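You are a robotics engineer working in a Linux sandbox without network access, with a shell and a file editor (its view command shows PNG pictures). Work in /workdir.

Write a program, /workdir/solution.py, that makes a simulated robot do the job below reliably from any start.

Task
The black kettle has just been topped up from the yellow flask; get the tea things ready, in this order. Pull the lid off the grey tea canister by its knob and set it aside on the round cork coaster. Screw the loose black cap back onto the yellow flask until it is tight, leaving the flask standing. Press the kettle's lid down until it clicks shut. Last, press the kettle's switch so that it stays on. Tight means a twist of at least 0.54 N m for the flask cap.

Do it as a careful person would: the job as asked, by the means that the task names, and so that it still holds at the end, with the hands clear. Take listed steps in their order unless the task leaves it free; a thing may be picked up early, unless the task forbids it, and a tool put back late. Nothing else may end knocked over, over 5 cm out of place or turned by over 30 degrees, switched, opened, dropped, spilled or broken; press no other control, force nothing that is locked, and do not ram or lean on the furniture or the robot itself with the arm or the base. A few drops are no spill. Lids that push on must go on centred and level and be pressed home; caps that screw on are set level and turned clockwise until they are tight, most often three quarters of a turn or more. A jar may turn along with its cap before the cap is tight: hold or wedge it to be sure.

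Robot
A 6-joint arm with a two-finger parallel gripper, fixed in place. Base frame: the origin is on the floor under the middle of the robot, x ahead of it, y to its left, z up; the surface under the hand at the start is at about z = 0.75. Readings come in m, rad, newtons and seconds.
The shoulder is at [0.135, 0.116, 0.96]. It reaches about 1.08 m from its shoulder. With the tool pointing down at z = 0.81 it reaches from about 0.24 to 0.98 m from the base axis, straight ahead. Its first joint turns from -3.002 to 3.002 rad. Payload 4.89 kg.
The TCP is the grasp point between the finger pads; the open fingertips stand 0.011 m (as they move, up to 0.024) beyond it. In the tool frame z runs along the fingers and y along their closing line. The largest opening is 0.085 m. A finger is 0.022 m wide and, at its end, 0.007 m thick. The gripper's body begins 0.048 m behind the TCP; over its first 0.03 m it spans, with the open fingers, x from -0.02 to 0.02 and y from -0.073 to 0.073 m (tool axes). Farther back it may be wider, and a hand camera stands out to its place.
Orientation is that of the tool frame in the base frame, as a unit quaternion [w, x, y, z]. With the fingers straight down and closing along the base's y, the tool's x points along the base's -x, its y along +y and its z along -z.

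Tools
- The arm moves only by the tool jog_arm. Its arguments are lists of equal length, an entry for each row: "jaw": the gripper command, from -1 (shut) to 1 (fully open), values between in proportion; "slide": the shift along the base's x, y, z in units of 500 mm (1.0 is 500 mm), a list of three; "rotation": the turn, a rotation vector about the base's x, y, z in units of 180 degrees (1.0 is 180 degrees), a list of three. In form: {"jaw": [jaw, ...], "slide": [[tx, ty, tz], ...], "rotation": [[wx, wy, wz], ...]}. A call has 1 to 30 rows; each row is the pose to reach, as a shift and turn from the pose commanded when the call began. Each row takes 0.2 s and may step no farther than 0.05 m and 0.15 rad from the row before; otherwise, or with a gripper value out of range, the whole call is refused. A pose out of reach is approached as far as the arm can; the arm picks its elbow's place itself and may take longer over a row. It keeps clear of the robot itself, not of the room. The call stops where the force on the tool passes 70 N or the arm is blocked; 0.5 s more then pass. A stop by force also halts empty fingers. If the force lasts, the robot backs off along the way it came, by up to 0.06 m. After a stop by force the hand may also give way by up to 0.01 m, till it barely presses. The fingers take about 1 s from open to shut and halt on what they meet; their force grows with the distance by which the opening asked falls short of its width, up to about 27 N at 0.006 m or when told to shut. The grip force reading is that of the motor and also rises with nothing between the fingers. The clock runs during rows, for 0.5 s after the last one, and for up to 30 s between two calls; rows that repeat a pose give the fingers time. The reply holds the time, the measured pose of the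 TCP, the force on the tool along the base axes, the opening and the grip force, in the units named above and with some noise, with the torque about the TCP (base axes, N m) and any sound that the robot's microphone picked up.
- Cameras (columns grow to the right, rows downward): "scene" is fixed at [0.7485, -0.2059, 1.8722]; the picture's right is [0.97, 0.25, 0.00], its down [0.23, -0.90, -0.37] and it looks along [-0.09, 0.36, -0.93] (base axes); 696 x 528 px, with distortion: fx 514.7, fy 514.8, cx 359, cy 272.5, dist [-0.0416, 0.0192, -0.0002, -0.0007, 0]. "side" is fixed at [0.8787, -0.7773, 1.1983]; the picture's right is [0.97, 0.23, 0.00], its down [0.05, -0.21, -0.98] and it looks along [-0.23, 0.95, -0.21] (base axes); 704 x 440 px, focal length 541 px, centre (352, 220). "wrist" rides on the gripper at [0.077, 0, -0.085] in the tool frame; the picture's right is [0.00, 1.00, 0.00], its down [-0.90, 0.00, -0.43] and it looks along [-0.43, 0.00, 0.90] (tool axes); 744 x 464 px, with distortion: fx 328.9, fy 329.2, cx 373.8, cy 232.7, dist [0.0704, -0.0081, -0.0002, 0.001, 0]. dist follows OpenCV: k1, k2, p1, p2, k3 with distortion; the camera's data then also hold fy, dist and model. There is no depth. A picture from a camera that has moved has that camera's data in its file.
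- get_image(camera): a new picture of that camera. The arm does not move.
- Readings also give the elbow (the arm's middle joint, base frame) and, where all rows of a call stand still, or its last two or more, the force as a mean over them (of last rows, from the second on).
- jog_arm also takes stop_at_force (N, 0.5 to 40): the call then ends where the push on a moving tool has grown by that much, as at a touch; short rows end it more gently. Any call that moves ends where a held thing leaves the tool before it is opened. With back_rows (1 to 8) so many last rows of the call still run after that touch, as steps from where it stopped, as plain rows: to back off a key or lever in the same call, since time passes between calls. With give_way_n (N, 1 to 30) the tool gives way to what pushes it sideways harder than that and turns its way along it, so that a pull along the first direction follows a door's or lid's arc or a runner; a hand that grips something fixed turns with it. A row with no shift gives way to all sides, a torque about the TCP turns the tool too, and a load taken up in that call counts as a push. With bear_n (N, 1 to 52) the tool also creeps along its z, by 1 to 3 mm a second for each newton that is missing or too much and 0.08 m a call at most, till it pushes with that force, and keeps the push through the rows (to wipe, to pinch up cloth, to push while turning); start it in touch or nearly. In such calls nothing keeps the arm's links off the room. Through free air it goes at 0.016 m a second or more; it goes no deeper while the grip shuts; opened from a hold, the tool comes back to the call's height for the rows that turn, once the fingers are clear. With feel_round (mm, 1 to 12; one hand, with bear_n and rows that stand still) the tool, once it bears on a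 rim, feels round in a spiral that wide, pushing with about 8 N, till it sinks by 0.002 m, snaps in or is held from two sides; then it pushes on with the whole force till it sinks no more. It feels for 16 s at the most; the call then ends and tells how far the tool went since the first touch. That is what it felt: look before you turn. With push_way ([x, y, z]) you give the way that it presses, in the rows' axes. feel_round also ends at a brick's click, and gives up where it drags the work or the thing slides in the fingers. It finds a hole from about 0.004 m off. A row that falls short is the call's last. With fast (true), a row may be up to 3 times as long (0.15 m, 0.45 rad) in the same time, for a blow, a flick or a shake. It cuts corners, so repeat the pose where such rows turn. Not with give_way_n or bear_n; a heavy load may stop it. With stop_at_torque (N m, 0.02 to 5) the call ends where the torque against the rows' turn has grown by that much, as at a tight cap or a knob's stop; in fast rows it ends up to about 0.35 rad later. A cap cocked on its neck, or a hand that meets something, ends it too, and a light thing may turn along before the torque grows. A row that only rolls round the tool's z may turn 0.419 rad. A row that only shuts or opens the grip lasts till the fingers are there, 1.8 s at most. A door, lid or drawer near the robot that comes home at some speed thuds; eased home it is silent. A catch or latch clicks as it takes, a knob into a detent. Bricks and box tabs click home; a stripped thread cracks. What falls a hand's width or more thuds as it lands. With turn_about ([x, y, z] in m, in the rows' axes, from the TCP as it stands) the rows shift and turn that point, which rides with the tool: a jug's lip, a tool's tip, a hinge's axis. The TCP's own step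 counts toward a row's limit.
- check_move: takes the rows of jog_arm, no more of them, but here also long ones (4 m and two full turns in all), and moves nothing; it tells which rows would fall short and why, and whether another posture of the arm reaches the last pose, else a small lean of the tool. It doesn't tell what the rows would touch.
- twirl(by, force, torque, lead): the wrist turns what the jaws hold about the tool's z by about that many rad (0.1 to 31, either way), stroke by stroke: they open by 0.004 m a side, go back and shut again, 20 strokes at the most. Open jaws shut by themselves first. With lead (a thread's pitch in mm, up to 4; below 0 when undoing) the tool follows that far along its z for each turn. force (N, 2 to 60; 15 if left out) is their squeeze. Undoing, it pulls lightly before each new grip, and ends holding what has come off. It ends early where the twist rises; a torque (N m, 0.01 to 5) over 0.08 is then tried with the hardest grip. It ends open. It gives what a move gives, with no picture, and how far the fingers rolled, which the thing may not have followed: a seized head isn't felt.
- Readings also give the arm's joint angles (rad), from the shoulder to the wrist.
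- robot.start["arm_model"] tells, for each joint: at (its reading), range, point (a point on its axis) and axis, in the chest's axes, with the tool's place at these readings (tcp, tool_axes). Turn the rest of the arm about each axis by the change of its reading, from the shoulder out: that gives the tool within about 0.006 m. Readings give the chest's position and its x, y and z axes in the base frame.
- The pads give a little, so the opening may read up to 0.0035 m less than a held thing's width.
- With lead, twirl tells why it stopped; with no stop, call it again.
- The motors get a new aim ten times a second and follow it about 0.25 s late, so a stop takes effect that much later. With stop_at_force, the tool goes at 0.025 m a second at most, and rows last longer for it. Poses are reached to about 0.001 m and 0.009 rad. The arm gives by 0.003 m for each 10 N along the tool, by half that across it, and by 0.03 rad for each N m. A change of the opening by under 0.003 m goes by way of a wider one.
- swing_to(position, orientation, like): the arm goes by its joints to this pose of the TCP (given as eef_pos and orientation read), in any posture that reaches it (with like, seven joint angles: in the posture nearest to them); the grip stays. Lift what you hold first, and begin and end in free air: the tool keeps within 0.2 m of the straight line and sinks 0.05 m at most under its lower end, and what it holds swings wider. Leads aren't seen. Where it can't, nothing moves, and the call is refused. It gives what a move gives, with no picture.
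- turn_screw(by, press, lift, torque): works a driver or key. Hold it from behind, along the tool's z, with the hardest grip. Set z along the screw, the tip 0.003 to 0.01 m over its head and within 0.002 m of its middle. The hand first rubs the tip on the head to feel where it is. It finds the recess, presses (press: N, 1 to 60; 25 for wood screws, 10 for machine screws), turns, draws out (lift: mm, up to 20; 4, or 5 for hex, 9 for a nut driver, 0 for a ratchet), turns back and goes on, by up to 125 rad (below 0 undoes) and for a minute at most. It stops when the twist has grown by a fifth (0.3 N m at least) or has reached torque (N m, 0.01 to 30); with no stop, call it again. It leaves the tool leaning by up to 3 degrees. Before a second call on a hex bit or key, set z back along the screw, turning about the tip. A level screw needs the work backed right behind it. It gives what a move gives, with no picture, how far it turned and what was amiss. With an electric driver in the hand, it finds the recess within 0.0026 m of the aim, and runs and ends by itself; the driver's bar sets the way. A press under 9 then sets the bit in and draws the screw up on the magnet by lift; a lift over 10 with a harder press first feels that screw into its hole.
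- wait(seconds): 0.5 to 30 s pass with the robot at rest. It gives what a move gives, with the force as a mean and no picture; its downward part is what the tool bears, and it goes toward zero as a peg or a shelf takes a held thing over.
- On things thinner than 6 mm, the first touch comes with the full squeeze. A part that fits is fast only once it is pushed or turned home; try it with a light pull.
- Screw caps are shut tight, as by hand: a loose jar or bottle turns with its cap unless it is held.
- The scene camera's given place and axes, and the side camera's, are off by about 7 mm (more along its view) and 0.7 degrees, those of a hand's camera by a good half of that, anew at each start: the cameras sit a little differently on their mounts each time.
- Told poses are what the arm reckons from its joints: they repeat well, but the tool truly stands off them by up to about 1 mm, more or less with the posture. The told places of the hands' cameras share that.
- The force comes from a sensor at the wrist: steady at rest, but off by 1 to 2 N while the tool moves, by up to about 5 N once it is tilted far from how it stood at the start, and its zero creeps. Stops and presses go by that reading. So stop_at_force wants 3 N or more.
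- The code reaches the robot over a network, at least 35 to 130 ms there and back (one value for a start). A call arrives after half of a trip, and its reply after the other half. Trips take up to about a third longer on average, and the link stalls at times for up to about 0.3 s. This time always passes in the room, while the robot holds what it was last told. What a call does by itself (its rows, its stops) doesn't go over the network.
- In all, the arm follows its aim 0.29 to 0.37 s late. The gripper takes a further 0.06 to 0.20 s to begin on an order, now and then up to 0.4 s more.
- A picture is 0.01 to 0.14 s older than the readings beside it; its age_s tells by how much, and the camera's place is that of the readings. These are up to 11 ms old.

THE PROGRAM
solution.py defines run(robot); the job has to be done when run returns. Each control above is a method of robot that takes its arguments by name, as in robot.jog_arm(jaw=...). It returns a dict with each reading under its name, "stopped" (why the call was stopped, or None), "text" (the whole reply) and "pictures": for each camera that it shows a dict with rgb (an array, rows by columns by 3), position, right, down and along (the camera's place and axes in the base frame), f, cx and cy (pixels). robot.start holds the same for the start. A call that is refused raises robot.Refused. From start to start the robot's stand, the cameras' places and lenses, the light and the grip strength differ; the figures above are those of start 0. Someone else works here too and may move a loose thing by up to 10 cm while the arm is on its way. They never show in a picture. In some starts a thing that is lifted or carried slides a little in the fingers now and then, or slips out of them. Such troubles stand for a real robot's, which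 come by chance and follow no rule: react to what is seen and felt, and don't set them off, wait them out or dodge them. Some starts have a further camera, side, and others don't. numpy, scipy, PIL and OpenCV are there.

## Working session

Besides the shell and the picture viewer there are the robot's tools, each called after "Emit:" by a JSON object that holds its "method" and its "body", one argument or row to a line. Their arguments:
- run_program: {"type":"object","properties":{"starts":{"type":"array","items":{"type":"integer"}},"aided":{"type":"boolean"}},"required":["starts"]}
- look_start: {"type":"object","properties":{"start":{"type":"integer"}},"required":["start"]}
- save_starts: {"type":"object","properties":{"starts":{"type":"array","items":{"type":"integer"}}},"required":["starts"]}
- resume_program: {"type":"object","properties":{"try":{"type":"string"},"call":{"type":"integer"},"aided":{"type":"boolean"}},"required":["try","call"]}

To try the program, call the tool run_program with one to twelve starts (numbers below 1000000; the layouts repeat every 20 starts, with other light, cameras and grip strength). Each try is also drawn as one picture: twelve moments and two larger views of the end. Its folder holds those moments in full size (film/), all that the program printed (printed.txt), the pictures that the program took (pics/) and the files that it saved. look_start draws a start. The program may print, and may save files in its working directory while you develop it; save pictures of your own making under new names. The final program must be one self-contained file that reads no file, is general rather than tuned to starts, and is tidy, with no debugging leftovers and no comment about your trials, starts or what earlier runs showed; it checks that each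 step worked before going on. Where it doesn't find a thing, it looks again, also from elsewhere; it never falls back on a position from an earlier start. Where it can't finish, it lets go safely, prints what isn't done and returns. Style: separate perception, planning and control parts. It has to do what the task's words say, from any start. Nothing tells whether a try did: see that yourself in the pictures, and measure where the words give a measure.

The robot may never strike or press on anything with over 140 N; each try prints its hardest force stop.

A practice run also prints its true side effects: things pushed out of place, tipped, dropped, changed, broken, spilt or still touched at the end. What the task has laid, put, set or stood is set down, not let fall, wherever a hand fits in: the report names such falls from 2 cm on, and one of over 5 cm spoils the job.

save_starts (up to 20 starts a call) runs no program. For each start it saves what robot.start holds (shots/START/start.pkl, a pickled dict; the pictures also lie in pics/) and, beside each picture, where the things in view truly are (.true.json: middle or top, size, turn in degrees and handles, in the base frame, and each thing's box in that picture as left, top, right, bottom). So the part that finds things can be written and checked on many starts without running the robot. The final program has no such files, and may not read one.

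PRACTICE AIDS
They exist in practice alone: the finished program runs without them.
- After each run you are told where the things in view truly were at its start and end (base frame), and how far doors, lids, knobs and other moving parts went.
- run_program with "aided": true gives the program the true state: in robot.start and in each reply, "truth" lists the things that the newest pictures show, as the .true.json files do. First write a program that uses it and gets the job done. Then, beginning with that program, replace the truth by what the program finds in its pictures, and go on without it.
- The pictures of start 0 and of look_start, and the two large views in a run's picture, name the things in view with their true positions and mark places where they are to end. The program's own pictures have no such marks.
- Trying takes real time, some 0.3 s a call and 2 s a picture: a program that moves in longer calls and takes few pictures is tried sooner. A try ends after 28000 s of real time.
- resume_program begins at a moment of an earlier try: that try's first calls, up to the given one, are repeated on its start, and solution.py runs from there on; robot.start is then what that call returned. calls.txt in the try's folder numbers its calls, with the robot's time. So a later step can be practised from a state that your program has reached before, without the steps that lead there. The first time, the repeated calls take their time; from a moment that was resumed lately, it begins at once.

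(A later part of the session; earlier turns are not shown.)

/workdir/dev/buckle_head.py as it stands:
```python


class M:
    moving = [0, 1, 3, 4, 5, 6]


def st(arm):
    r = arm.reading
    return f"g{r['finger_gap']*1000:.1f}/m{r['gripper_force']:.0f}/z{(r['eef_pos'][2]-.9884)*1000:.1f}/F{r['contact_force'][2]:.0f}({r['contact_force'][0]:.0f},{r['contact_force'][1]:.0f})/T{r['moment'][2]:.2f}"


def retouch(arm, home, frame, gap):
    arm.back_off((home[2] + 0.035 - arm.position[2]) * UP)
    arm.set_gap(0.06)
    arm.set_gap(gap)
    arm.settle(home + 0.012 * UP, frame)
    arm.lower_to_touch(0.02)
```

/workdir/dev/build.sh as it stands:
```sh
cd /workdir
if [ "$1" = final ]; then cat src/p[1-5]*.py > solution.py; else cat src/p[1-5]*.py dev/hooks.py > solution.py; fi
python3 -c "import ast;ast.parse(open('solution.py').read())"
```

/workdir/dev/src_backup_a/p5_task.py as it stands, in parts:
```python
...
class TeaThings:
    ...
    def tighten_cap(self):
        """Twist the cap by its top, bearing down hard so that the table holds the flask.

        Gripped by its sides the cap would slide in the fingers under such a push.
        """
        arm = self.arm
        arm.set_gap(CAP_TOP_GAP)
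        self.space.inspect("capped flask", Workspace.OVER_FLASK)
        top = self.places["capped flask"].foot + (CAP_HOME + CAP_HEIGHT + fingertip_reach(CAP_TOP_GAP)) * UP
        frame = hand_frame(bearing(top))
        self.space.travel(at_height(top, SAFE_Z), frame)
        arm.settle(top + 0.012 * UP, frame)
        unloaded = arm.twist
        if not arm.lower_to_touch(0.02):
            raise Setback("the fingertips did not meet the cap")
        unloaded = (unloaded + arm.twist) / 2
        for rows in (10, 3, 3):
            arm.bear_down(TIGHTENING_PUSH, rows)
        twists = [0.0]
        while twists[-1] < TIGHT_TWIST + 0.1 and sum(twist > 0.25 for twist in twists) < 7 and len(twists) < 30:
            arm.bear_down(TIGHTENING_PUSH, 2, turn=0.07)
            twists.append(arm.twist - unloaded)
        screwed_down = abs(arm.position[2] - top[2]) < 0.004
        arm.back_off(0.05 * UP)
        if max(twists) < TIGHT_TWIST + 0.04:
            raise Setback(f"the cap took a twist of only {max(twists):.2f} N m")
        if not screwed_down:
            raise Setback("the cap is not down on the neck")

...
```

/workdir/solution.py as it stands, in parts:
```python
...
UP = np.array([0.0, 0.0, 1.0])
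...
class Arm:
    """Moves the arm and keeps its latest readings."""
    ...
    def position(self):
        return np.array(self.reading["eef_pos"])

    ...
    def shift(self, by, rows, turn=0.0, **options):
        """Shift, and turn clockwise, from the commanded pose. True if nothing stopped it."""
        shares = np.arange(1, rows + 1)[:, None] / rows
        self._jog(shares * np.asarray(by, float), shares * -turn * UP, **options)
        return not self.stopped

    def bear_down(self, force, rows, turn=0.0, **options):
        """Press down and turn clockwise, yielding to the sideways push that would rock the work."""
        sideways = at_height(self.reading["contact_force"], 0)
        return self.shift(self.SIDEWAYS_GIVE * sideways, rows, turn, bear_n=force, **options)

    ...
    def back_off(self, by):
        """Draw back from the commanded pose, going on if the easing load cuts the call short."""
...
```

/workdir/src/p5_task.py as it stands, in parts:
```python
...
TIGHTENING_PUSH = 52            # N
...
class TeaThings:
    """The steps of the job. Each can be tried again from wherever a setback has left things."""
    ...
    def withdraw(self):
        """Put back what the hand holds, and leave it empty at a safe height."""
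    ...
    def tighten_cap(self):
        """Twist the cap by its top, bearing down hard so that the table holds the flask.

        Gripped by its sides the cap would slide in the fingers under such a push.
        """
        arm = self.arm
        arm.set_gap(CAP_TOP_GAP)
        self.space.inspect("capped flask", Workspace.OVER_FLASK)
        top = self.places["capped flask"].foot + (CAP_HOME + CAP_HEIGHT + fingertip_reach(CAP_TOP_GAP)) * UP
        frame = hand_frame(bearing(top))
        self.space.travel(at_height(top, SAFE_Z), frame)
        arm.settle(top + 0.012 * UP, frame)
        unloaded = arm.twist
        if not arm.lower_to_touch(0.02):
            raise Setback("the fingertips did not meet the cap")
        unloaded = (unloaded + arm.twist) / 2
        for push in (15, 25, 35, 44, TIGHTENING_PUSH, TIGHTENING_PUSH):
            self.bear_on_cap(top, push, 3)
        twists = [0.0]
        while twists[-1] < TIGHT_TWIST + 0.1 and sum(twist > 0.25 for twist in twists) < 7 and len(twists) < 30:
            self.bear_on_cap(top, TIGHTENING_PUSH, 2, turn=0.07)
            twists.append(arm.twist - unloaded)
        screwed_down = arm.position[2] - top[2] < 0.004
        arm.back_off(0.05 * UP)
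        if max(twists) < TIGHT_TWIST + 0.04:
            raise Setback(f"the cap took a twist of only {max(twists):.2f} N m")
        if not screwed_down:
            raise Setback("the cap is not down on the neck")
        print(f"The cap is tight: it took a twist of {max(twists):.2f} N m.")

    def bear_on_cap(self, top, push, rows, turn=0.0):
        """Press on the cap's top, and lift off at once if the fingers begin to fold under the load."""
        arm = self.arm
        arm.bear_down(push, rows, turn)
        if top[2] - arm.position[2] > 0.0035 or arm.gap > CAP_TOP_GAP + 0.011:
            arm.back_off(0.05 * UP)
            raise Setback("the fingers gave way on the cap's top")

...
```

Emit:
{"method": "resume_program", "body": {
  "try": "044_start1017",
  "call": 66
}}

```text
start 1017: the program ran to its end; ended at 1000 s after 578 calls; force stops 0; side effects: none; picture: runs/048_start1017/film.png
truly, at the start (base frame, m): canister middle [0.9, -0.08, 0.817], turned -90.0 degrees; yellow flask middle [0.6, -0.08, 0.856], turned -90.0 degrees; kettle lid middle [0.585, 0.33, 1.022], turned to 82.0 degrees (shut 0.0, open 82.0); kettle switch middle [0.588, 0.233, 0.788], turned to 0.0 degrees (shut 0.0, open 14.0)
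truly, at the end (base frame, m): canister middle [0.9, -0.08, 0.817], turned -90.0 degrees; yellow flask middle [0.594, -0.076, 0.856], turned 164.0 degrees; kettle lid middle [0.585, 0.33, 1.022], turned to 82.0 degrees (shut 0.0, open 82.0); kettle switch middle [0.588, 0.233, 0.788], turned to 0.0 degrees (shut 0.0, open 14.0); flask cap middle [0.594, -0.076, 0.954], turned -97.0 degrees; mug middle [0.48, 0.09, 0.797], turned -70.0 degrees; teaspoon middle [0.6, 0.17, 0.757], turned 2.0 degrees
truly, parts that move: kettle lid turns from 0 (shut) to 82 (open) degrees: 82 at the start, 82 to 82 on the way, 82 at the end; kettle switch turns from 0 (shut) to 14 (open) degrees: 0 at the start, 0 to 0 on the way, 0 at the end
2/0.50
0.033 0.0295 32/-0.7/m9 32/-0.7/m10 32/-0.8/0.66 32/-0.9/0.65 32/-1.2/0.63 33/-1.3/0.61 32/-1.0/0.45 33/-1.4/0.60
0.034 0.028 31/-0.7/m10 31/-0.7/m10 30/-0.6/0.60 31/-0.5/0.56 31/-0.7/0.56 31/-0.7/0.46 30/-0.3/0.43 30/-0.7/0.54
0.031 0.031 33/-1.1/m10 33/-1.1/m11 33/-1.2/0.65 34/-1.3/0.69 34/-1.5/0.67 35/-1.7/0.64 35/-2.0/0.62 35/-2.1/0.56
0.026 0.026 28/-0.8/m9 28/-0.8/m9 28/-0.8/0.61 29/-1.0/0.61 29/-0.9/0.59 29/-1.0/0.50 28/-1.0/0.38 29/-1.1/0.54
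0.021 0.021 23/-1.2/m7 22/-1.2/m6 22/-1.2/0.53 23/-1.3/0.47 23/-1.1/0.51 23/-1.0/0.53 23/-1.0/0.52 24/-1.3/0.48
0.033 0.0295 32/-0.5/m10 32/-0.6/m10 32/-0.4/0.66 32/-0.6/0.65 32/-1.0/0.65 32/-1.0/0.61 33/-1.0/0.60 33/-1.2/0.59
0.034 0.028 30/-0.4/m10 30/-0.5/m9 30/-0.5/0.59 30/-0.5/0.59 31/-0.7/0.57 31/-0.8/0.61 31/-1.0/0.60 31/-1.0/0.54
0.031 0.031 33/-1.3/m10 33/-1.3/m10 33/-1.3/0.71 33/-1.4/0.66 34/-1.6/0.65 34/-1.8/0.64 35/-2.0/0.62 35/-2.2/0.60
0.026 0.026 28/-1.1/m9 28/-1.1/m8 28/-1.1/0.60 28/-1.2/0.51 28/-1.3/0.61 29/-1.1/0.59 29/-1.3/0.56 30/-1.5/0.52
0.021 0.021 23/-1.2/m7 23/-1.2/m6 23/-1.0/0.52 23/-1.1/0.56 24/-1.2/0.53 23/-1.3/0.45 23/-1.3/0.51 24/-1.4/0.51
0.033 0.0295 31/-0.9/m10 32/-1.0/m9 32/-0.9/0.70 32/-1.0/0.69 32/-1.1/0.69 32/-1.2/0.64 33/-1.2/0.65 33/-1.3/0.43
0.034 0.028 31/-0.6/m11 31/-0.7/m11 30/-0.6/0.63 30/-0.6/0.62 30/-0.6/0.56 30/-0.7/0.51 31/-0.8/0.60 31/-0.8/0.61
0.031 0.031 34/-1.3/m10 34/-1.3/m10 34/-1.2/0.67 34/-1.3/0.53 34/-1.5/0.64 35/-1.7/0.65 35/-1.9/0.59 36/-2.2/0.57
0.026 0.026 28/-1.1/m8 28/-1.2/m8 28/-1.1/0.61 29/-1.3/0.61 29/-1.3/0.60 28/-1.3/0.48 28/-1.2/0.59 29/-1.4/0.56
0.021 0.021 22/-0.8/m6 22/-0.8/m6 23/-0.8/0.55 23/-1.0/0.52 23/-1.1/0.54 24/-1.2/0.55 24/-1.3/0.52 24/-1.3/0.28
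0.033 0.0295 32/-1.0/m10 32/-1.0/m10 32/-1.0/0.66 32/-1.0/0.68 32/-1.1/0.63 32/-1.1/0.66 33/-1.3/0.64 33/-1.3/0.52
0.034 0.028 31/-0.2/m10 31/-0.2/m10 30/-0.1/0.64 30/-0.4/0.58 30/-0.5/0.60 31/-0.6/0.51 31/-0.5/0.61 31/-0.5/0.61
0.031 0.031 34/-1.3/m10 34/-1.3/m10 34/-1.3/0.71 34/-1.7/0.62 34/-1.6/0.48 35/-1.8/0.64 35/-2.1/0.61 36/-2.4/0.59
0.026 0.026 28/-1.2/m9 28/-1.2/m8 29/-1.3/0.63 29/-1.4/0.61 29/-1.5/0.42 29/-1.6/0.59 29/-1.8/0.56 28/-1.7/0.50
0.021 0.021 23/-1.4/m8 24/-1.5/m9 24/-1.6/0.51 24/-1.7/0.49 24/-1.8/0.49 24/-1.8/0.39 24/-2.0/0.46 25/-2.3/0.43
0.033 0.0295 32/-1.1/m9 32/-1.1/m10 32/-1.1/0.71 32/-1.2/0.68 33/-1.4/0.65 31/-1.2/0.48 32/-1.5/0.56 33/-1.6/0.53
0.034 0.028 30/-0.3/m10 30/-0.3/m11 30/-0.3/0.65 30/-0.4/0.62 30/-0.6/0.60 30/-0.4/0.58 30/-0.6/0.57 31/-0.8/0.52
```

```bash
cd /workdir && sort -s -k1,2 runs/048_start1017/printed.txt
```

```text
0.021 0.021 22/-0.9/m7 22/-0.9/m7 22/-0.9/0.55 23/-1.2/0.53 23/-1.3/0.54 23/-1.4/0.47 24/-1.5/0.50 24/-1.5/0.49
0.021 0.021 23/-1.2/m6 22/-1.2/m6 23/-1.0/0.50 23/-1.2/0.57 24/-1.2/0.55 24/-1.4/0.54 24/-1.4/0.46 24/-1.5/0.49
0.021 0.021 22/-0.9/m6 22/-0.9/m6 22/-0.9/0.54 23/-1.0/0.44 23/-1.2/0.52 23/-1.3/0.51 24/-1.4/0.52 23/-1.2/0.28
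0.021 0.021 22/-1.0/m7 22/-1.0/m6 22/-0.9/0.55 22/-0.9/0.54 22/-1.0/0.51 23/-1.1/0.53 23/-1.2/0.50 23/-1.2/0.50
0.021 0.021 23/-1.2/m7 22/-1.2/m6 22/-1.2/0.53 23/-1.3/0.47 23/-1.1/0.51 23/-1.0/0.53 23/-1.0/0.52 24/-1.3/0.48
0.021 0.021 23/-1.2/m7 23/-1.2/m6 23/-1.0/0.52 23/-1.1/0.56 24/-1.2/0.53 23/-1.3/0.45 23/-1.3/0.51 24/-1.4/0.51
0.021 0.021 22/-0.8/m6 22/-0.8/m6 23/-0.8/0.55 23/-1.0/0.52 23/-1.1/0.54 24/-1.2/0.55 24/-1.3/0.52 24/-1.3/0.28
0.021 0.021 23/-1.4/m8 24/-1.5/m9 24/-1.6/0.51 24/-1.7/0.49 24/-1.8/0.49 24/-1.8/0.39 24/-2.0/0.46 25/-2.3/0.43
0.026 0.026 28/-1.1/m8 28/-1.4/m8 28/-1.4/0.61 29/-1.6/0.59 29/-1.6/0.56 29/-1.6/0.48 29/-1.8/0.52 30/-2.3/0.52
0.026 0.026 28/-1.1/m8 28/-1.1/m8 29/-1.2/0.61 28/-1.1/0.48 29/-1.3/0.61 29/-1.4/0.57 29/-1.5/0.56 30/-1.8/0.48
0.026 0.026 28/-1.2/m9 28/-1.2/m8 29/-1.3/0.59 29/-1.4/0.58 29/-1.6/0.58 29/-1.7/0.51 29/-1.8/0.53 30/-2.0/0.49
0.026 0.026 28/-1.2/m9 28/-1.2/m8 28/-1.2/0.63 28/-1.1/0.61 28/-1.2/0.61 29/-1.4/0.60 29/-1.5/0.57 30/-1.7/0.54
0.026 0.026 28/-0.8/m9 28/-0.8/m9 28/-0.8/0.61 29/-1.0/0.61 29/-0.9/0.59 29/-1.0/0.50 28/-1.0/0.38 29/-1.1/0.54
0.026 0.026 28/-1.1/m9 28/-1.1/m8 28/-1.1/0.60 28/-1.2/0.51 28/-1.3/0.61 29/-1.1/0.59 29/-1.3/0.56 30/-1.5/0.52
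0.026 0.026 28/-1.1/m8 28/-1.2/m8 28/-1.1/0.61 29/-1.3/0.61 29/-1.3/0.60 28/-1.3/0.48 28/-1.2/0.59 29/-1.4/0.56
0.026 0.026 28/-1.2/m9 28/-1.2/m8 29/-1.3/0.63 29/-1.4/0.61 29/-1.5/0.42 29/-1.6/0.59 29/-1.8/0.56 28/-1.7/0.50
0.031 0.031 33/-0.9/m10 33/-1.0/m10 34/-1.0/0.45 33/-1.1/0.56 34/-1.2/0.68 34/-1.3/0.69 34/-1.5/0.66 35/-1.8/0.63
0.031 0.031 34/-1.3/m11 34/-1.3/m10 34/-1.3/0.67 34/-1.3/0.65 34/-1.3/0.51 34/-1.5/0.61 34/-1.7/0.57 35/-2.0/0.55
0.031 0.031 33/-1.3/m10 33/-1.3/m10 33/-1.1/0.64 34/-1.4/0.64 34/-1.4/0.60 35/-1.7/0.61 35/-2.0/0.55 36/-2.3/0.50
0.031 0.031 34/-1.3/m11 34/-1.3/m11 34/-1.4/0.67 35/-1.6/0.68 35/-1.8/0.64 36/-1.7/0.59 36/-2.0/0.55 37/-2.8/0.15
0.031 0.031 33/-1.1/m10 33/-1.1/m11 33/-1.2/0.65 34/-1.3/0.69 34/-1.5/0.67 35/-1.7/0.64 35/-2.0/0.62 35/-2.1/0.56
0.031 0.031 33/-1.3/m10 33/-1.3/m10 33/-1.3/0.71 33/-1.4/0.66 34/-1.6/0.65 34/-1.8/0.64 35/-2.0/0.62 35/-2.2/0.60
0.031 0.031 34/-1.3/m10 34/-1.3/m10 34/-1.2/0.67 34/-1.3/0.53 34/-1.5/0.64 35/-1.7/0.65 35/-1.9/0.59 36/-2.2/0.57
0.031 0.031 34/-1.3/m10 34/-1.3/m10 34/-1.3/0.71 34/-1.7/0.62 34/-1.6/0.48 35/-1.8/0.64 35/-2.1/0.61 36/-2.4/0.59
0.033 0.0295 31/-0.7/m9 32/-0.7/m9 32/-0.7/0.66 32/-0.7/0.68 32/-0.8/0.66 32/-1.0/0.67 33/-1.2/0.63 32/-1.3/0.51
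0.033 0.0295 32/-0.6/m9 31/-0.6/m9 32/-0.6/0.68 32/-1.0/0.64 32/-1.2/0.64 33/-1.4/0.60 33/-1.5/0.60 33/-1.5/0.57
0.033 0.0295 33/-1.1/m10 32/-0.8/m9 32/-0.9/0.68 32/-0.9/0.64 33/-0.9/0.66 32/-0.9/0.52 32/-1.0/0.52 32/-1.1/0.56
0.033 0.0295 32/-0.7/m9 32/-0.7/m10 32/-0.8/0.66 32/-0.9/0.65 32/-1.2/0.63 33/-1.3/0.61 32/-1.0/0.45 33/-1.4/0.60
0.033 0.0295 32/-0.5/m10 32/-0.6/m10 32/-0.4/0.66 32/-0.6/0.65 32/-1.0/0.65 32/-1.0/0.61 33/-1.0/0.60 33/-1.2/0.59
0.033 0.0295 31/-0.9/m10 32/-1.0/m9 32/-0.9/0.70 32/-1.0/0.69 32/-1.1/0.69 32/-1.2/0.64 33/-1.2/0.65 33/-1.3/0.43
0.033 0.0295 32/-1.0/m10 32/-1.0/m10 32/-1.0/0.66 32/-1.0/0.68 32/-1.1/0.63 32/-1.1/0.66 33/-1.3/0.64 33/-1.3/0.52
0.033 0.0295 32/-1.1/m9 32/-1.1/m10 32/-1.1/0.71 32/-1.2/0.68 33/-1.4/0.65 31/-1.2/0.48 32/-1.5/0.56 33/-1.6/0.53
0.034 0.028 30/-0.4/m9 30/-0.5/m10 30/-0.4/0.64 30/-0.4/0.69 30/-0.5/0.65 30/-0.8/0.49 30/-0.8/0.58 31/-0.9/0.58
0.034 0.028 30/-0.4/m9 30/-0.5/m9 29/-0.4/0.69 30/-0.5/0.68 30/-0.6/0.66 30/-0.6/0.66 30/-0.8/0.52 31/-0.9/0.60
0.034 0.028 30/-0.3/m9 30/-0.3/m9 30/-0.4/0.59 30/-0.4/0.67 30/-0.5/0.64 31/-0.6/0.64 31/-0.7/0.52 31/-0.6/0.57
0.034 0.028 31/-0.7/m10 31/-0.7/m10 30/-0.6/0.60 31/-0.5/0.56 31/-0.7/0.56 31/-0.7/0.46 30/-0.3/0.43 30/-0.7/0.54
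0.034 0.028 30/-0.4/m10 30/-0.5/m9 30/-0.5/0.59 30/-0.5/0.59 31/-0.7/0.57 31/-0.8/0.61 31/-1.0/0.60 31/-1.0/0.54
0.034 0.028 31/-0.6/m11 31/-0.7/m11 30/-0.6/0.63 30/-0.6/0.62 30/-0.6/0.56 30/-0.7/0.51 31/-0.8/0.60 31/-0.8/0.61
0.034 0.028 31/-0.2/m10 31/-0.2/m10 30/-0.1/0.64 30/-0.4/0.58 30/-0.5/0.60 31/-0.6/0.51 31/-0.5/0.61 31/-0.5/0.61
0.034 0.028 30/-0.3/m10 30/-0.3/m11 30/-0.3/0.65 30/-0.4/0.62 30/-0.6/0.60 30/-0.4/0.58 30/-0.6/0.57 31/-0.8/0.52
```

```bash
cd /workdir && cat src/p[1-4]*.py dev/buckle_head.py > solution.py && cat >> solution.py <<'E'


def run(robot):
    arm = Arm(robot, M)
    arm.opening = 0.031
    home, frame = arm.position, arm.frame
    for k in range(90):
        v = k % 3
        retouch(arm, home, frame, 0.031)
        z0 = arm.position[2]
        out = []
        def note():
            r = arm.reading
            out.append(f"{r['finger_gap']*1000:.0f}/{(r['eef_pos'][2]-z0)*1000:.1f}/F{r['contact_force'][2]:.0f}")
            return arm.position[2] < z0 - 0.004
        if v == 0:
            arm.bear_down(52, 10)
        elif v == 1:
            arm.shift(-0.015 * UP, 1)
        else:
            arm.shift(-0.008 * UP, 1, bear_n=52)
        if not note():
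            arm.bear_down(52, 3)
            if not note():
                arm.bear_down(52, 3)
                note()
        print(v, *out)
    arm.back_off(0.05 * UP)
E
```

```text
(no output)
```

Emit:
{"method": "resume_program", "body": {
  "try": "044_start1017",
  "call": 66
}}

```text
start 1017: the program ran to its end; ended at 1458 s after 841 calls; force stops 0; side effects: none; picture: runs/049_start1017/film.png
truly, at the start (base frame, m): canister middle [0.9, -0.08, 0.817], turned -90.0 degrees; yellow flask middle [0.6, -0.08, 0.856], turned -90.0 degrees; kettle lid middle [0.585, 0.33, 1.022], turned to 82.0 degrees (shut 0.0, open 82.0); kettle switch middle [0.588, 0.233, 0.788], turned to 0.0 degrees (shut 0.0, open 14.0)
truly, at the end (base frame, m): canister middle [0.9, -0.08, 0.817], turned -90.0 degrees; yellow flask middle [0.61, -0.085, 0.856], turned -97.0 degrees; kettle lid middle [0.585, 0.33, 1.022], turned to 82.0 degrees (shut 0.0, open 82.0); kettle switch middle [0.588, 0.233, 0.788], turned to 0.0 degrees (shut 0.0, open 14.0); flask cap middle [0.61, -0.085, 0.954], turned 12.0 degrees; mug middle [0.48, 0.09, 0.797], turned -70.0 degrees; teaspoon middle [0.6, 0.17, 0.757], turned 2.0 degrees
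truly, parts that move: kettle lid turns from 0 (shut) to 82 (open) degrees: 82 at the start, 82 to 82 on the way, 82 at the end; kettle switch turns from 0 (shut) to 14 (open) degrees: 0 at the start, 0 to 0 on the way, 0 at the end
.1/F56 34/-1.1/F51 33/-1.1/F51
1 28/0.2/F28 34/-1.3/F51 34/-1.3/F51
2 33/-0.6/F31 34/-1.0/F53 34/-1.0/F51
0 33/-1.1/F53 33/-1.1/F49 33/-1.3/F53
1 32/-0.9/F33 34/-1.3/F52 34/-1.4/F53
2 32/-0.6/F29 33/-1.0/F49 34/-1.1/F54
0 33/-1.2/F56 33/-1.3/F51 34/-1.3/F52
1 33/-1.0/F33 34/-1.3/F51 33/-1.2/F51
2 34/-1.3/F29 35/-1.7/F48 36/-2.3/F52
0 33/-1.3/F52 33/-1.3/F51 33/-1.4/F50
1 32/-0.8/F32 34/-1.3/F51 34/-1.3/F51
2 32/-0.6/F30 34/-1.2/F51 34/-1.2/F51
0 34/-0.9/F50 34/-0.9/F51 34/-0.9/F51
1 33/-0.9/F33 34/-1.3/F51 34/-1.3/F52
2 32/-0.7/F29 33/-1.2/F50 33/-1.2/F51
0 33/-1.0/F52 33/-1.0/F51 34/-1.1/F53
1 32/-0.6/F33 34/-1.1/F52 34/-1.1/F51
2 33/-1.0/F29 34/-1.4/F52 34/-1.4/F52
0 33/-1.2/F50 33/-1.2/F51 33/-1.2/F52
1 32/-1.0/F31 34/-1.5/F51 33/-1.3/F52
2 32/-0.8/F30 34/-1.2/F49 34/-1.3/F51
0 34/-1.2/F51 34/-1.2/F51 34/-1.2/F52
1 32/-1.1/F32 34/-1.6/F50 34/-1.5/F53
2 32/-0.6/F30 34/-1.3/F51 34/-1.3/F50
0 34/-1.2/F53 34/-1.2/F53 34/-1.2/F53
1 32/-0.7/F31 34/-1.2/F51 33/-1.1/F54
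2 32/-0.6/F29 34/-1.1/F50 33/-0.9/F51
0 33/-0.9/F48 34/-1.0/F53 34/-1.0/F52
1 32/-0.6/F33 34/-1.0/F52 34/-1.0/F51
2 33/-0.9/F31 34/-1.3/F51 34/-1.3/F51
0 33/-1.1/F50 34/-1.2/F52 34/-1.1/F51
1 33/-1.0/F31 34/-1.4/F51 34/-1.2/F52
2 33/-0.7/F30 34/-1.2/F51 33/-1.0/F51
0 34/-1.2/F51 34/-1.2/F51 34/-1.2/F51
1 32/-0.9/F31 34/-1.4/F51 33/-1.2/F51
2 32/-0.8/F29 34/-1.3/F50 34/-1.3/F53
0 34/-1.2/F51 34/-1.2/F51 34/-1.3/F52
1 32/-0.7/F31 34/-1.1/F50 34/-1.2/F52
2 32/-0.6/F29 33/-0.9/F50 34/-1.1/F52
0 33/-0.9/F52 34/-1.0/F50 33/-0.9/F51
1 32/-0.7/F32 34/-1.5/F51 35/-1.6/F53
2 32/-0.9/F31 34/-1.5/F50 34/-1.6/F52
0 33/-1.0/F52 33/-1.1/F50 34/-1.1/F52
1 33/-1.0/F32 33/-1.2/F51 33/-1.3/F53
2 33/-0.8/F30 33/-1.1/F51 33/-1.1/F53
0 33/-1.0/F52 33/-1.1/F52 33/-1.1/F53
1 30/-0.4/F36 34/-1.8/F50 34/-1.8/F52
2 33/-1.1/F30 34/-1.5/F51 34/-1.6/F54
0 34/-1.1/F50 34/-1.1/F50 34/-1.1/F52
1 32/-0.9/F31 34/-1.3/F51 34/-1.4/F52
2 32/-0.7/F30 34/-1.1/F51 34/-1.2/F52
0 34/-1.5/F50 34/-1.5/F51 34/-1.6/F52
1 32/-0.8/F32 34/-1.2/F52 34/-1.1/F51
2 33/-0.9/F31 33/-1.2/F51 34/-1.3/F53
0 34/-1.1/F57 33/-1.2/F50 33/-1.2/F52
1 32/-1.0/F32 34/-1.5/F51 33/-1.3/F52
2 33/-0.9/F29 33/-1.2/F49 34/-1.3/F53
0 34/-1.0/F50 34/-1.1/F50 34/-1.1/F52
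1 33/-1.0/F32 34/-1.4/F51 34/-1.4/F51
2 32/-1.0/F29 33/-1.4/F51 33/-1.4/F51
0 34/-1.3/F53 34/-1.3/F51 34/-1.3/F51
1 32/-0.9/F31 34/-1.3/F51 34/-1.3/F52
2 33/-0.7/F30 33/-1.0/F52 33/-1.0/F52
0 33/-1.1/F51 33/-1.0/F51 33/-1.2/F51
1 32/-0.9/F33 34/-1.4/F51 33/-1.3/F53
2 32/-0.8/F30 34/-1.3/F51 33/-1.2/F53
```

```bash
cd /workdir && sort -s -k1,1 runs/049_start1017/printed.txt
```

```text
0 33/-1.0/F50 33/-1.0/F51 34/-1.0/F53
0 34/-1.2/F52 34/-1.3/F52 34/-1.3/F51
0 33/-0.9/F51 34/-1.0/F53 33/-0.9/F53
0 33/-1.0/F52 33/-1.0/F52 33/-1.0/F51
0 34/-1.1/F50 34/-1.1/F51 34/-1.1/F51
0 33/-1.3/F49 33/-1.3/F51 33/-1.3/F51
0 33/-1.3/F54 33/-1.3/F51 33/-1.3/F51
0 34/-1.0/F53 34/-1.0/F51 34/-1.0/F52
0 34/-1.1/F56 34/-1.1/F51 33/-1.1/F51
0 33/-1.1/F53 33/-1.1/F49 33/-1.3/F53
0 33/-1.2/F56 33/-1.3/F51 34/-1.3/F52
0 33/-1.3/F52 33/-1.3/F51 33/-1.4/F50
0 34/-0.9/F50 34/-0.9/F51 34/-0.9/F51
0 33/-1.0/F52 33/-1.0/F51 34/-1.1/F53
0 33/-1.2/F50 33/-1.2/F51 33/-1.2/F52
0 34/-1.2/F51 34/-1.2/F51 34/-1.2/F52
0 34/-1.2/F53 34/-1.2/F53 34/-1.2/F53
0 33/-0.9/F48 34/-1.0/F53 34/-1.0/F52
0 33/-1.1/F50 34/-1.2/F52 34/-1.1/F51
0 34/-1.2/F51 34/-1.2/F51 34/-1.2/F51
0 34/-1.2/F51 34/-1.2/F51 34/-1.3/F52
0 33/-0.9/F52 34/-1.0/F50 33/-0.9/F51
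0 33/-1.0/F52 33/-1.1/F50 34/-1.1/F52
0 33/-1.0/F52 33/-1.1/F52 33/-1.1/F53
0 34/-1.1/F50 34/-1.1/F50 34/-1.1/F52
0 34/-1.5/F50 34/-1.5/F51 34/-1.6/F52
0 34/-1.1/F57 33/-1.2/F50 33/-1.2/F52
0 34/-1.0/F50 34/-1.1/F50 34/-1.1/F52
0 34/-1.3/F53 34/-1.3/F51 34/-1.3/F51
0 33/-1.1/F51 33/-1.0/F51 33/-1.2/F51
1 32/-0.9/F32 33/-1.2/F52 34/-1.3/F49
1 32/-1.0/F32 34/-1.2/F51 34/-1.2/F51
1 32/-0.6/F36 34/-1.8/F49 36/-2.1/F51
1 29/-0.1/F28 34/-1.4/F51 34/-1.4/F51
1 32/-0.6/F33 34/-1.0/F49 34/-1.1/F51
1 33/-0.9/F34 33/-1.1/F53 33/-1.2/F51
1 33/-1.2/F33 33/-1.3/F52 33/-1.3/F51
1 26/-0.3/F33 34/-1.8/F50 35/-2.0/F53
1 28/0.2/F28 34/-1.3/F51 34/-1.3/F51
1 32/-0.9/F33 34/-1.3/F52 34/-1.4/F53
1 33/-1.0/F33 34/-1.3/F51 33/-1.2/F51
1 32/-0.8/F32 34/-1.3/F51 34/-1.3/F51
1 33/-0.9/F33 34/-1.3/F51 34/-1.3/F52
1 32/-0.6/F33 34/-1.1/F52 34/-1.1/F51
1 32/-1.0/F31 34/-1.5/F51 33/-1.3/F52
1 32/-1.1/F32 34/-1.6/F50 34/-1.5/F53
1 32/-0.7/F31 34/-1.2/F51 33/-1.1/F54
1 32/-0.6/F33 34/-1.0/F52 34/-1.0/F51
1 33/-1.0/F31 34/-1.4/F51 34/-1.2/F52
1 32/-0.9/F31 34/-1.4/F51 33/-1.2/F51
1 32/-0.7/F31 34/-1.1/F50 34/-1.2/F52
1 32/-0.7/F32 34/-1.5/F51 35/-1.6/F53
1 33/-1.0/F32 33/-1.2/F51 33/-1.3/F53
1 30/-0.4/F36 34/-1.8/F50 34/-1.8/F52
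1 32/-0.9/F31 34/-1.3/F51 34/-1.4/F52
1 32/-0.8/F32 34/-1.2/F52 34/-1.1/F51
1 32/-1.0/F32 34/-1.5/F51 33/-1.3/F52
1 33/-1.0/F32 34/-1.4/F51 34/-1.4/F51
1 32/-0.9/F31 34/-1.3/F51 34/-1.3/F52
1 32/-0.9/F33 34/-1.4/F51 33/-1.3/F53
2 32/-0.7/F30 34/-1.1/F52 34/-1.1/F51
2 32/-0.5/F30 34/-1.0/F50 34/-1.0/F52
2 32/-0.8/F32 33/-1.2/F52 33/-1.2/F51
2 32/-1.0/F30 34/-1.5/F50 34/-1.6/F53
2 33/-0.7/F31 33/-0.9/F51 33/-1.0/F51
2 33/-1.0/F31 33/-1.2/F50 34/-1.3/F51
2 33/-1.0/F28 33/-1.3/F50 34/-1.4/F49
2 32/-0.7/F30 34/-1.2/F50 34/-1.2/F52
2 33/-0.6/F31 34/-1.0/F53 34/-1.0/F51
2 32/-0.6/F29 33/-1.0/F49 34/-1.1/F54
2 34/-1.3/F29 35/-1.7/F48 36/-2.3/F52
2 32/-0.6/F30 34/-1.2/F51 34/-1.2/F51
2 32/-0.7/F29 33/-1.2/F50 33/-1.2/F51
2 33/-1.0/F29 34/-1.4/F52 34/-1.4/F52
2 32/-0.8/F30 34/-1.2/F49 34/-1.3/F51
2 32/-0.6/F30 34/-1.3/F51 34/-1.3/F50
2 32/-0.6/F29 34/-1.1/F50 33/-0.9/F51
2 33/-0.9/F31 34/-1.3/F51 34/-1.3/F51
2 33/-0.7/F30 34/-1.2/F51 33/-1.0/F51
2 32/-0.8/F29 34/-1.3/F50 34/-1.3/F53
2 32/-0.6/F29 33/-0.9/F50 34/-1.1/F52
2 32/-0.9/F31 34/-1.5/F50 34/-1.6/F52
2 33/-0.8/F30 33/-1.1/F51 33/-1.1/F53
2 33/-1.1/F30 34/-1.5/F51 34/-1.6/F54
2 32/-0.7/F30 34/-1.1/F51 34/-1.2/F52
2 33/-0.9/F31 33/-1.2/F51 34/-1.3/F53
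2 33/-0.9/F29 33/-1.2/F49 34/-1.3/F53
2 32/-1.0/F29 33/-1.4/F51 33/-1.4/F51
2 33/-0.7/F30 33/-1.0/F52 33/-1.0/F52
2 32/-0.8/F30 34/-1.3/F51 33/-1.2/F53
```

```bash
cd /workdir && python3 - <<'E'
p='src/p5_task.py'
s=open(p).read()
s=s.replace('''        for push in (15, 25, 35, 44, TIGHTENING_PUSH, TIGHTENING_PUSH):
            self.bear_on_cap(top, push, 3)
''','''        for rows in (10, 3, 3):
            self.bear_on_cap(top, rows)
''').replace("self.bear_on_cap(top, TIGHTENING_PUSH, 2, turn=0.07)","self.bear_on_cap(top, 2, turn=0.07)").replace("def bear_on_cap(self, top, push, rows, turn=0.0):","def bear_on_cap(self, top, rows, turn=0.0):").replace("        arm.bear_down(push, rows, turn)\n","        arm.bear_down(TIGHTENING_PUSH, rows, turn)\n")
open(p,'w').write(s)
E
cat src/p[1-5]*.py dev/buckle_head.py > solution.py && cat >> solution.py <<'E'


def run(robot):
    job = TeaThings.__new__(TeaThings)
    job.arm = arm = Arm(robot, M)
    job.grasp = None
    arm.opening = 0.031
    top = np.array([0, 0, 0.9884])
    try:
        for rows in (10, 3, 3):
            job.bear_on_cap(top, rows)
            print(st(arm))
    except Setback as s:
        print(s, st(arm))
        job.withdraw()
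        print(st(arm))
E
```

```text
(no output)
```

Emit:
{"method": "resume_program", "body": {
  "try": "033_start1008",
  "call": 68
}}

```text
start 1008: the program ran to its end; ended at 155 s after 4 calls; force stops 0; side effects: none; picture: runs/050_start1008/film.png
truly, at the start (base frame, m): canister middle [0.95, -0.08, 0.817], turned -90.0 degrees; yellow flask middle [0.65, -0.08, 0.856], turned -90.0 degrees; kettle lid middle [0.635, 0.331, 1.022], turned to 82.0 degrees (shut 0.0, open 82.0); kettle switch middle [0.637, 0.233, 0.788], turned to 0.0 degrees (shut 0.0, open 14.0)
truly, at the end (base frame, m): canister middle [0.95, -0.08, 0.817], turned -90.0 degrees; yellow flask middle [0.649, -0.08, 0.856], turned -88.0 degrees; kettle lid middle [0.635, 0.331, 1.022], turned to 82.0 degrees (shut 0.0, open 82.0); kettle switch middle [0.637, 0.233, 0.788], turned to 0.0 degrees (shut 0.0, open 14.0); flask cap middle [0.649, -0.08, 0.954], turned 22.0 degrees; mug middle [0.53, 0.09, 0.797], turned -70.0 degrees; teaspoon middle [0.65, 0.17, 0.757], turned 2.0 degrees; left desk drawer middle [0.737, -0.07, 0.638], slid to 0.0 (shut 0.0, open 0.29)
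truly, parts that move: kettle lid turns from 0 (shut) to 82 (open) degrees: 82 at the start, 82 to 82 on the way, 82 at the end; kettle switch turns from 0 (shut) to 14 (open) degrees: 0 at the start, 0 to 0 on the way, 0 at the end; left desk drawer slides from 0 (shut) to 290 (open) mm: 0 at the start, 0 to 0 on the way, 0 at the end
the fingers gave way on the cap's top g31.6/m0/z41.0/F-1(-0,-0)/T-0.02
g54.4/m0/z40.8/F-0(-0,-0)/T-0.02
```

Emit:
{"method": "resume_program", "body": {
  "try": "033_start1003",
  "call": 73
}}

```text
start 1003: the program ran to its end; ended at 150 s after 4 calls; force stops 0; side effects: none; picture: runs/051_start1003/film.png
truly, at the start (base frame, m): canister middle [0.9, -0.08, 0.817], turned -90.0 degrees; yellow flask middle [0.6, -0.08, 0.856], turned -90.0 degrees; kettle lid middle [0.585, 0.33, 1.022], turned to 82.0 degrees (shut 0.0, open 82.0); kettle switch middle [0.588, 0.233, 0.788], turned to 0.0 degrees (shut 0.0, open 14.0)
truly, at the end (base frame, m): canister middle [0.9, -0.08, 0.817], turned -90.0 degrees; yellow flask middle [0.6, -0.08, 0.856], turned -87.0 degrees; kettle lid middle [0.585, 0.33, 1.022], turned to 82.0 degrees (shut 0.0, open 82.0); kettle switch middle [0.588, 0.233, 0.788], turned to 0.0 degrees (shut 0.0, open 14.0); flask cap middle [0.6, -0.08, 0.954], turned 21.0 degrees; mug middle [0.48, 0.09, 0.797], turned -70.0 degrees; teaspoon middle [0.6, 0.17, 0.757], turned 2.0 degrees
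truly, parts that move: kettle lid turns from 0 (shut) to 82 (open) degrees: 82 at the start, 82 to 82 on the way, 82 at the end; kettle switch turns from 0 (shut) to 14 (open) degrees: 0 at the start, 0 to 0 on the way, 0 at the end
the fingers gave way on the cap's top g31.6/m0/z44.3/F-0(0,0)/T0.00
g54.4/m0/z44.3/F-1(0,-0)/T0.00
```

```bash
cd /workdir && sh dev/build.sh final && cat src/p2_perception.py
```

```text
# ======================================================================================
# Perception
# ======================================================================================

class Picture:
    """A picture with its colour cast taken out, and the camera that took it."""

    def __init__(self, data, hiders, mount=np.zeros(6)):
        """hiders are spheres that block the view; mount corrects the camera's told pose."""
        axes = Rotation.from_matrix(np.array([data["right"], data["down"], data["along"]]).T).as_matrix()
        self.position = np.array(data["position"]) + axes @ mount[:3]
        self.axes = axes @ rotation(mount[3:])
        self.lens = np.array([[data["f"], 0, data["cx"]], [0, data.get("fy", data["f"]), data["cy"]], [0, 0, 1]])
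        self.distortion = np.array(data.get("dist", np.zeros(5)), float)
        rgb = np.asarray(data["rgb"], np.float32) + 3
        clear = self._clear_of(hiders, *rgb.shape[:2])
        light = rgb.mean(axis=2)
        grey = clear & (light > np.median(light[clear]))
        balanced = rgb / light[..., None] / np.median(rgb[grey] / light[grey, None], axis=0)
        self.pixels = np.dstack([balanced * light[..., None] / np.median(light[grey]), clear]).astype(np.float32)

    def _clear_of(self, spheres, rows, columns):
        grid = np.mgrid[2:columns:4, 2:rows:4].T.astype(float)
        slopes = cv2.undistortPoints(grid.reshape(-1, 1, 2), self.lens, self.distortion).reshape(-1, 2)
        rays = np.column_stack([slopes, np.ones(len(slopes))]) @ self.axes.T
        rays /= np.linalg.norm(rays, axis=1, keepdims=True)
        towards = spheres[:, :3] - self.position
        tangents = (towards ** 2).sum(axis=1) - spheres[:, 3] ** 2
        hidden = (rays @ towards[tangents > 0].T > np.sqrt(tangents[tangents > 0])).any(axis=1)
        return cv2.resize(hidden.reshape(grid.shape[:2]).astype(np.float32), (columns, rows)) == 0

    def behind(self, hiders):
        """The same picture with more spheres in the way."""
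        picture = copy(self)
        picture.pixels = self.pixels.copy()
        picture.pixels[..., 3] *= self._clear_of(hiders, *self.pixels.shape[:2])
        return picture

    def sample(self, points):
        """The colours at a grid of points in space, and whether each point is in view."""
        local = (points - self.position) @ self.axes
        depth = np.maximum(local[..., 2], 1e-3)
        x, y = local[..., 0] / depth, local[..., 1] / depth
        k1, k2, p1, p2, k3 = self.distortion
        square = np.minimum(x * x + y * y, 2.5)
        radial = 1 + square * (k1 + square * (k2 + square * k3))
        u = self.lens[0, 0] * (x * radial + 2 * p1 * x * y + p2 * (square + 2 * x * x)) + self.lens[0, 2]
        v = self.lens[1, 1] * (y * radial + 2 * p2 * x * y + p1 * (square + 2 * y * y)) + self.lens[1, 2]
        values = cv2.remap(self.pixels, u.astype(np.float32), v.astype(np.float32), cv2.INTER_LINEAR)
        return np.maximum(values[..., :3], 0.01), values[..., 3] > 0.99

    def cast(self, points, z):
        """Where points appear on the level plane at z, and how much larger."""
        scale = (self.position[2] - z) / np.maximum(self.position[2] - points[..., 2], 0.01)
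        return self.position[:2] + (points[..., :2] - self.position[:2]) * scale[..., None], scale


def ramp(values, low, high):
    return np.clip((values - low) / (high - low), 0, 1)


def tones_of(rgb, seen):
    """How much each colour in a patch is like each of the things' colours, from 0 to 1."""
    light = rgb.mean(axis=-1)
    light /= np.percentile(light[seen], 70)
    redness, yellowness = np.log(rgb[..., 0] / rgb[..., 1]), np.log(rgb[..., 1] / rgb[..., 2])
    yellow = ramp(yellowness, 0.6, 0.9) * ramp(light, 0.12, 0.22)
    tan = ramp(redness, 0.08, 0.16) * ramp(yellowness, 0.12, 0.25) * ramp(light, 0.25, 0.45) * (1 - yellow)
    grey = 1 - ramp(np.hypot(redness, yellowness), 0.15, 0.30)
    black = 1 - ramp(light, 0.45, 0.70)
    return {"yellow": yellow, "not yellow": 1 - yellow, "tan": tan, "not tan": 1 - tan,
            "black": black, "not black": 1 - black, "grey": grey,
            "dark grey": grey * (1 - ramp(light, 0.60, 0.80)), "light grey": grey * ramp(light, 0.45, 0.70)}


def discs(first, last=None, count=1):
    """A row of level discs, each as x, y, z, radius."""
    return np.linspace(first, first if last is None else last, count)


def grown(shape, margin):
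    return shape + [0, 0, 0, margin]


@dataclass
class Look:
    """How a thing shows in a picture.

    layers are pairs of a shape (level discs in the thing's own frame) and the tone that
    it has, each hiding those after it; a tone of None is left out of the comparison.
    Across the first shape's outline, the colours weighted by edge fall from inside out.
    """
    layers: list
    edge: tuple
    level: float
    cell: float
    half_cells: int
    least_score: float
    least_share: float = 0.7
    yaws: int = 1


def kettle_shapes():
    """The kettle with its base, handle and switch: shut, and with its lid standing open."""
    handle = [(0.062, 0, 0.198), (0.105, 0, 0.198), (0.118, 0, 0.180), (0.126, 0, 0.080),
              (0.112, 0, 0.060), (0.078, 0, 0.060)]
    parts = [discs((0, 0, 0.004, 0.090), (0, 0, 0.018, 0.090), 2),
             discs((0, 0, 0.025, 0.078), (0, 0, 0.210, 0.062), 10),
             discs((-0.040, 0, 0.205, 0.030), (-0.075, 0, 0.210, 0.008), 6)]
    parts += [discs((*first, 0.0105), (*last, 0.0105), 7) for first, last in zip(handle, handle[1:])]
    parts += [discs((*0.8 * KETTLE_SWITCH[:2], KETTLE_SWITCH[2], 0.005), (*KETTLE_SWITCH, 0.005), 4),
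              discs((*KETTLE_SWITCH, 0.013))]
    lid, upward = [], np.array([-np.cos(KETTLE_LID_OPEN), 0, np.sin(KETTLE_LID_OPEN)])
    for angle in np.linspace(0.15, np.pi - 0.15, 14):
        middle = KETTLE_HINGE + KETTLE_LID_RADIUS * (1 + np.cos(angle)) * upward
        half = np.array([0, KETTLE_LID_RADIUS * np.sin(angle) - 0.007, 0])
        lid.append(discs((*middle - half, 0.007), (*middle + half, 0.007), 14))
    return np.vstack(parts), np.vstack(parts + lid)


def make_looks():
    warm, dark = (1, 0, -1), (-1 / 3, -1 / 3, -1 / 3)
    mouth = discs((0, 0, FLASK_HEIGHT, MOUTH_RADIUS))
    shoulder = discs((0, 0, 0.15, FLASK_RADIUS), (0, 0, FLASK_HEIGHT, MOUTH_RADIUS + 0.003), 6)
    knob = np.array([(0, 0, KNOB_LEVEL + 0.005 * np.sin(angle), KNOB_RADIUS * np.cos(angle))
                     for angle in np.linspace(-0.9, 0.9, 7)])
    cap = discs((0, 0, 0.001, CAP_RADIUS), (0, 0, CAP_HEIGHT, CAP_RADIUS), 4)
    coaster = discs((0, 0, COASTER_HEIGHT, COASTER_RADIUS))
    kettles = {name: Look([(shape, "black"), (grown(shape, 0.015), "not black")], edge=dark, level=0.1,
                          cell=0.004, half_cells=55, least_score=0.3, least_share=0.35, yaws=60)
               for name, shape in zip(("shut kettle", "open kettle"), kettle_shapes())}
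    return {"flask": Look([(mouth, "not yellow"), (shoulder, "yellow")],
                          edge=(-0.5, -0.5, 0.5), level=FLASK_HEIGHT, cell=0.0015, half_cells=40, least_score=0.3),
            "capped flask": Look([(cap + [0, 0, CAP_HOME, 0], "dark grey"), (shoulder, "yellow")],
                                 edge=(-0.5, -0.5, 0.5), level=FLASK_HEIGHT, cell=0.0015, half_cells=40,
                                 least_score=0.3, least_share=0.6),
            "lid": Look([(knob, "tan"), (grown(knob, 0.003), None), (grown(knob, 0.009), "grey"),
                         (grown(knob, 0.018), "grey"), (discs((0, 0, 0.02, 0.048)), "light grey")],
                        edge=warm, level=KNOB_LEVEL, cell=0.0015, half_cells=36, least_score=0.4),
            "cap": Look([(cap, "dark grey"), (grown(cap, 0.003), None), (grown(cap, 0.02), "light grey")],
                        edge=dark, level=CAP_HEIGHT, cell=0.002, half_cells=30, least_score=0.5),
            "coaster": Look([(coaster, "tan"), (grown(coaster, 0.012), "not tan")],
                            edge=warm, level=COASTER_HEIGHT, cell=0.002, half_cells=34, least_score=0.4),
            **kettles}


LOOKS = make_looks()


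def silhouettes(picture, look, place):
    """The look's layers as masks on its plane, centred on the place."""
    casts = [picture.cast(place.point(shape[:, :3]), place.foot[2] + look.level) for shape, _ in look.layers]
    half = look.half_cells
    covered, masks = np.zeros((2 * half + 1,) * 2, np.uint8), []
    for (spots, scale), (shape, _) in zip(casts, look.layers):
        before = covered.copy()
        circles = np.column_stack([spots - place.foot[:2], scale * shape[:, 3]]) / look.cell + [half, half, -0.5]
        for column, row, radius in np.round(16 * np.clip(circles, 0, 1000)).astype(int).tolist():
            cv2.circle(covered, (column, row), radius, 1, -1, shift=4)
        masks.append((covered - before).astype(np.float32))
    return masks


def slopes_of(image):
    return np.dstack(np.gradient(cv2.GaussianBlur(image.astype(np.float32), (0, 0), 1.0)))


def match(picture, look, near, reach, yaws=(0.0,)):
    """The place within reach of another that fits the look best, and its score from 0 to 1."""
    steps = int(reach / look.cell) + 1
    offsets = np.arange(-look.half_cells - steps, look.half_cells + steps + 1) * look.cell
    x, y = np.meshgrid(near[0] + offsets, near[1] + offsets)
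    rgb, seen = picture.sample(np.dstack([x, y, np.full_like(x, near[2] + look.level)]))
    best = 0.0, Place(near)
    if seen.mean() < 0.1:
        return best
    tones = tones_of(rgb, seen)
    if any(tones[tone][seen].sum() < 20 for _, tone in look.layers if tone):
        return best
    edges = slopes_of(rgb @ np.array(look.edge)) / np.percentile(rgb[seen], 70)
    edges /= np.hypot(np.linalg.norm(edges, axis=2, keepdims=True), 0.015)

    def share(values, weights, sizes):
        in_view = cv2.matchTemplate(seen.astype(np.float32), sizes, cv2.TM_CCORR)
        total = cv2.matchTemplate((values.T * seen.T).T.astype(np.float32), weights, cv2.TM_CCORR)
        return np.maximum(total, 0) / np.maximum(in_view, 0.4 * sizes.sum() + 1e-3)

    for yaw in yaws:
        masks = silhouettes(picture, look, Place(near, yaw))
        outline = slopes_of(masks[0])
        scores = share(edges, outline, np.linalg.norm(outline, axis=2))
        for mask, (_, tone) in zip(masks, look.layers):
            if tone:
                scores *= share(tones[tone], mask, mask)
        row, column = np.unravel_index(scores.argmax(), scores.shape)
        if scores[row, column] > best[0]:
            best = scores[row, column], Place(near + np.array([column - steps, row - steps, 0]) * look.cell, yaw)
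    return best


def search(picture, look, spots, reach):
    """The good matches within reach of these spots, best first, each as a score and a place.

    A tall thing's outline changes with its place, so the best are matched again from where they lie.
    """
    def ranked(found):
        return sorted(found, key=lambda pair: -pair[0])

    matches = ranked(match(picture, look, spot, reach) for spot in spots)
    yaws = np.arange(look.yaws) * 2 * np.pi / look.yaws
    for count in (8, 5):
        matches = ranked(match(picture, look, place.foot, 0.25 * look.half_cells * look.cell, yaws)
                         for _, place in matches[:count])
    return [(score, place) for score, place in matches
            if score > look.least_score and NEAREST < np.hypot(*place.foot[:2]) < FARTHEST]


def fit_outline(picture, look, place, free_height=False):
    """The place that lays the look's outline on the picture's edges, and the share that fits."""
    shape = look.layers[0][0]
    angles = np.linspace(0, 2 * np.pi, 90, endpoint=False)
    around = np.column_stack([np.cos(angles), np.sin(angles), np.zeros_like(angles)])
    free = np.array([True, True, free_height, look.yaws > 1])
    share = 0.0
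    for window in look.cell * np.array([3.0, 2.0, 1.5, 1.5]):
        centres, z = place.point(shape[:, :3]), place.foot[2] + look.level
        points = (centres[:, None] + shape[:, 3, None, None] * around).reshape(-1, 3)
        spots, scale = picture.cast(centres, z)
        outermost = (cdist(picture.cast(points, z)[0], spots) > shape[:, 3] * scale - 1e-5).all(axis=1)
        points, normals = points[outermost], np.tile(around, (len(shape), 1))[outermost]
        weights = np.repeat(shape[:, 3], len(around))[outermost]
        offsets = np.linspace(-window, window, 61)
        rgb, seen = picture.sample(points[:, None] + offsets[:, None] * normals[:, None])
        fall = -gaussian_filter1d(rgb @ np.array(look.edge), 3.0, axis=1, order=1, mode="nearest")
        usable = seen.all(axis=1) & (fall.max(axis=1) > 0)
        if usable.sum() < 15:
            return place, 0.0
        strength, found = fall.max(axis=1)[usable], offsets[fall.argmax(axis=1)][usable]
        points, normals, weights = points[usable], normals[usable], weights[usable]
        rays, arms = points - picture.position, points - place.foot
        slopes = np.column_stack([normals[:, :2], -(normals * rays).sum(axis=1) / rays[:, 2],
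                                  np.cross(arms, normals)[:, 2]])[:, free]
        sure, errors = weights * np.minimum(strength / np.median(strength), 1), found
        for spread in np.geomspace(window, look.cell / 4, 6):
            root = np.sqrt(sure / (1 + (errors / spread) ** 2) ** 2)
            change = np.zeros(4)
            change[free] = np.linalg.lstsq(slopes * root[:, None], found * root, rcond=None)[0]
            errors = found - slopes @ change[free]
        place = Place(place.foot + change[:3], place.yaw + change[3])
        share = weights[np.abs(errors) < look.cell / 2].sum() / weights.sum()
    return place, share


def locate(picture, look, spots, free_height=False):
    """Measure a thing that lies within 0.12 m of one of these spots. None if it does not show well."""
    matches = search(picture, look, spots, 0.12)
    if not matches:
        return None
    place, share = fit_outline(picture, look, matches[0][1], free_height)
    return place if share > look.least_share else None


def lamp_is_lit(picture, kettle):
    """Whether the lamp in the kettle's switch shines: a bright spot in a blue glow."""
    offsets = np.linspace(-0.009, 0.009, 19)
    rgb, seen = picture.sample(kettle.point(KETTLE_SWITCH) + np.dstack(np.meshgrid(offsets, offsets, 0)))
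    light = rgb.mean(axis=-1)
    return seen.all() and light.max() > 2 * np.median(light) and np.median(rgb[..., 2] / rgb[..., 0]) > 1.08


def fit_mount(sightings, z):
    """The hand camera's shift and turn on its mount, from sightings of one point at height z.

    Each sighting is a picture with the told camera pose and the point as measured in it.
    Also gives the point, and the largest error left across a line of sight.
    """
    rows, values = [], []
    for picture, point in sightings:
        local = (point - picture.position) @ picture.axes
        along = np.outer(local, local) / (local @ local)
        weight = (np.eye(3) - along) / 0.0005 + along / 0.003
        rows.append(weight @ np.column_stack([picture.axes.T, -np.eye(3), np.cross(np.eye(3), local), -local]))
        values.append(weight @ (point @ picture.axes))
    priors = np.diag(1 / np.array([10, 10, 0.001, *[0.004] * 3, *[0.007] * 3, 0.02]))
    solution = np.linalg.lstsq(np.vstack([*rows, priors]),
                               np.concatenate([*values, priors[:, 2] * z]), rcond=None)[0]
    worst = max(np.linalg.norm(row @ solution - value) for row, value in zip(rows, values)) * 0.0005
    return solution[3:9], solution[:3], worst
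```

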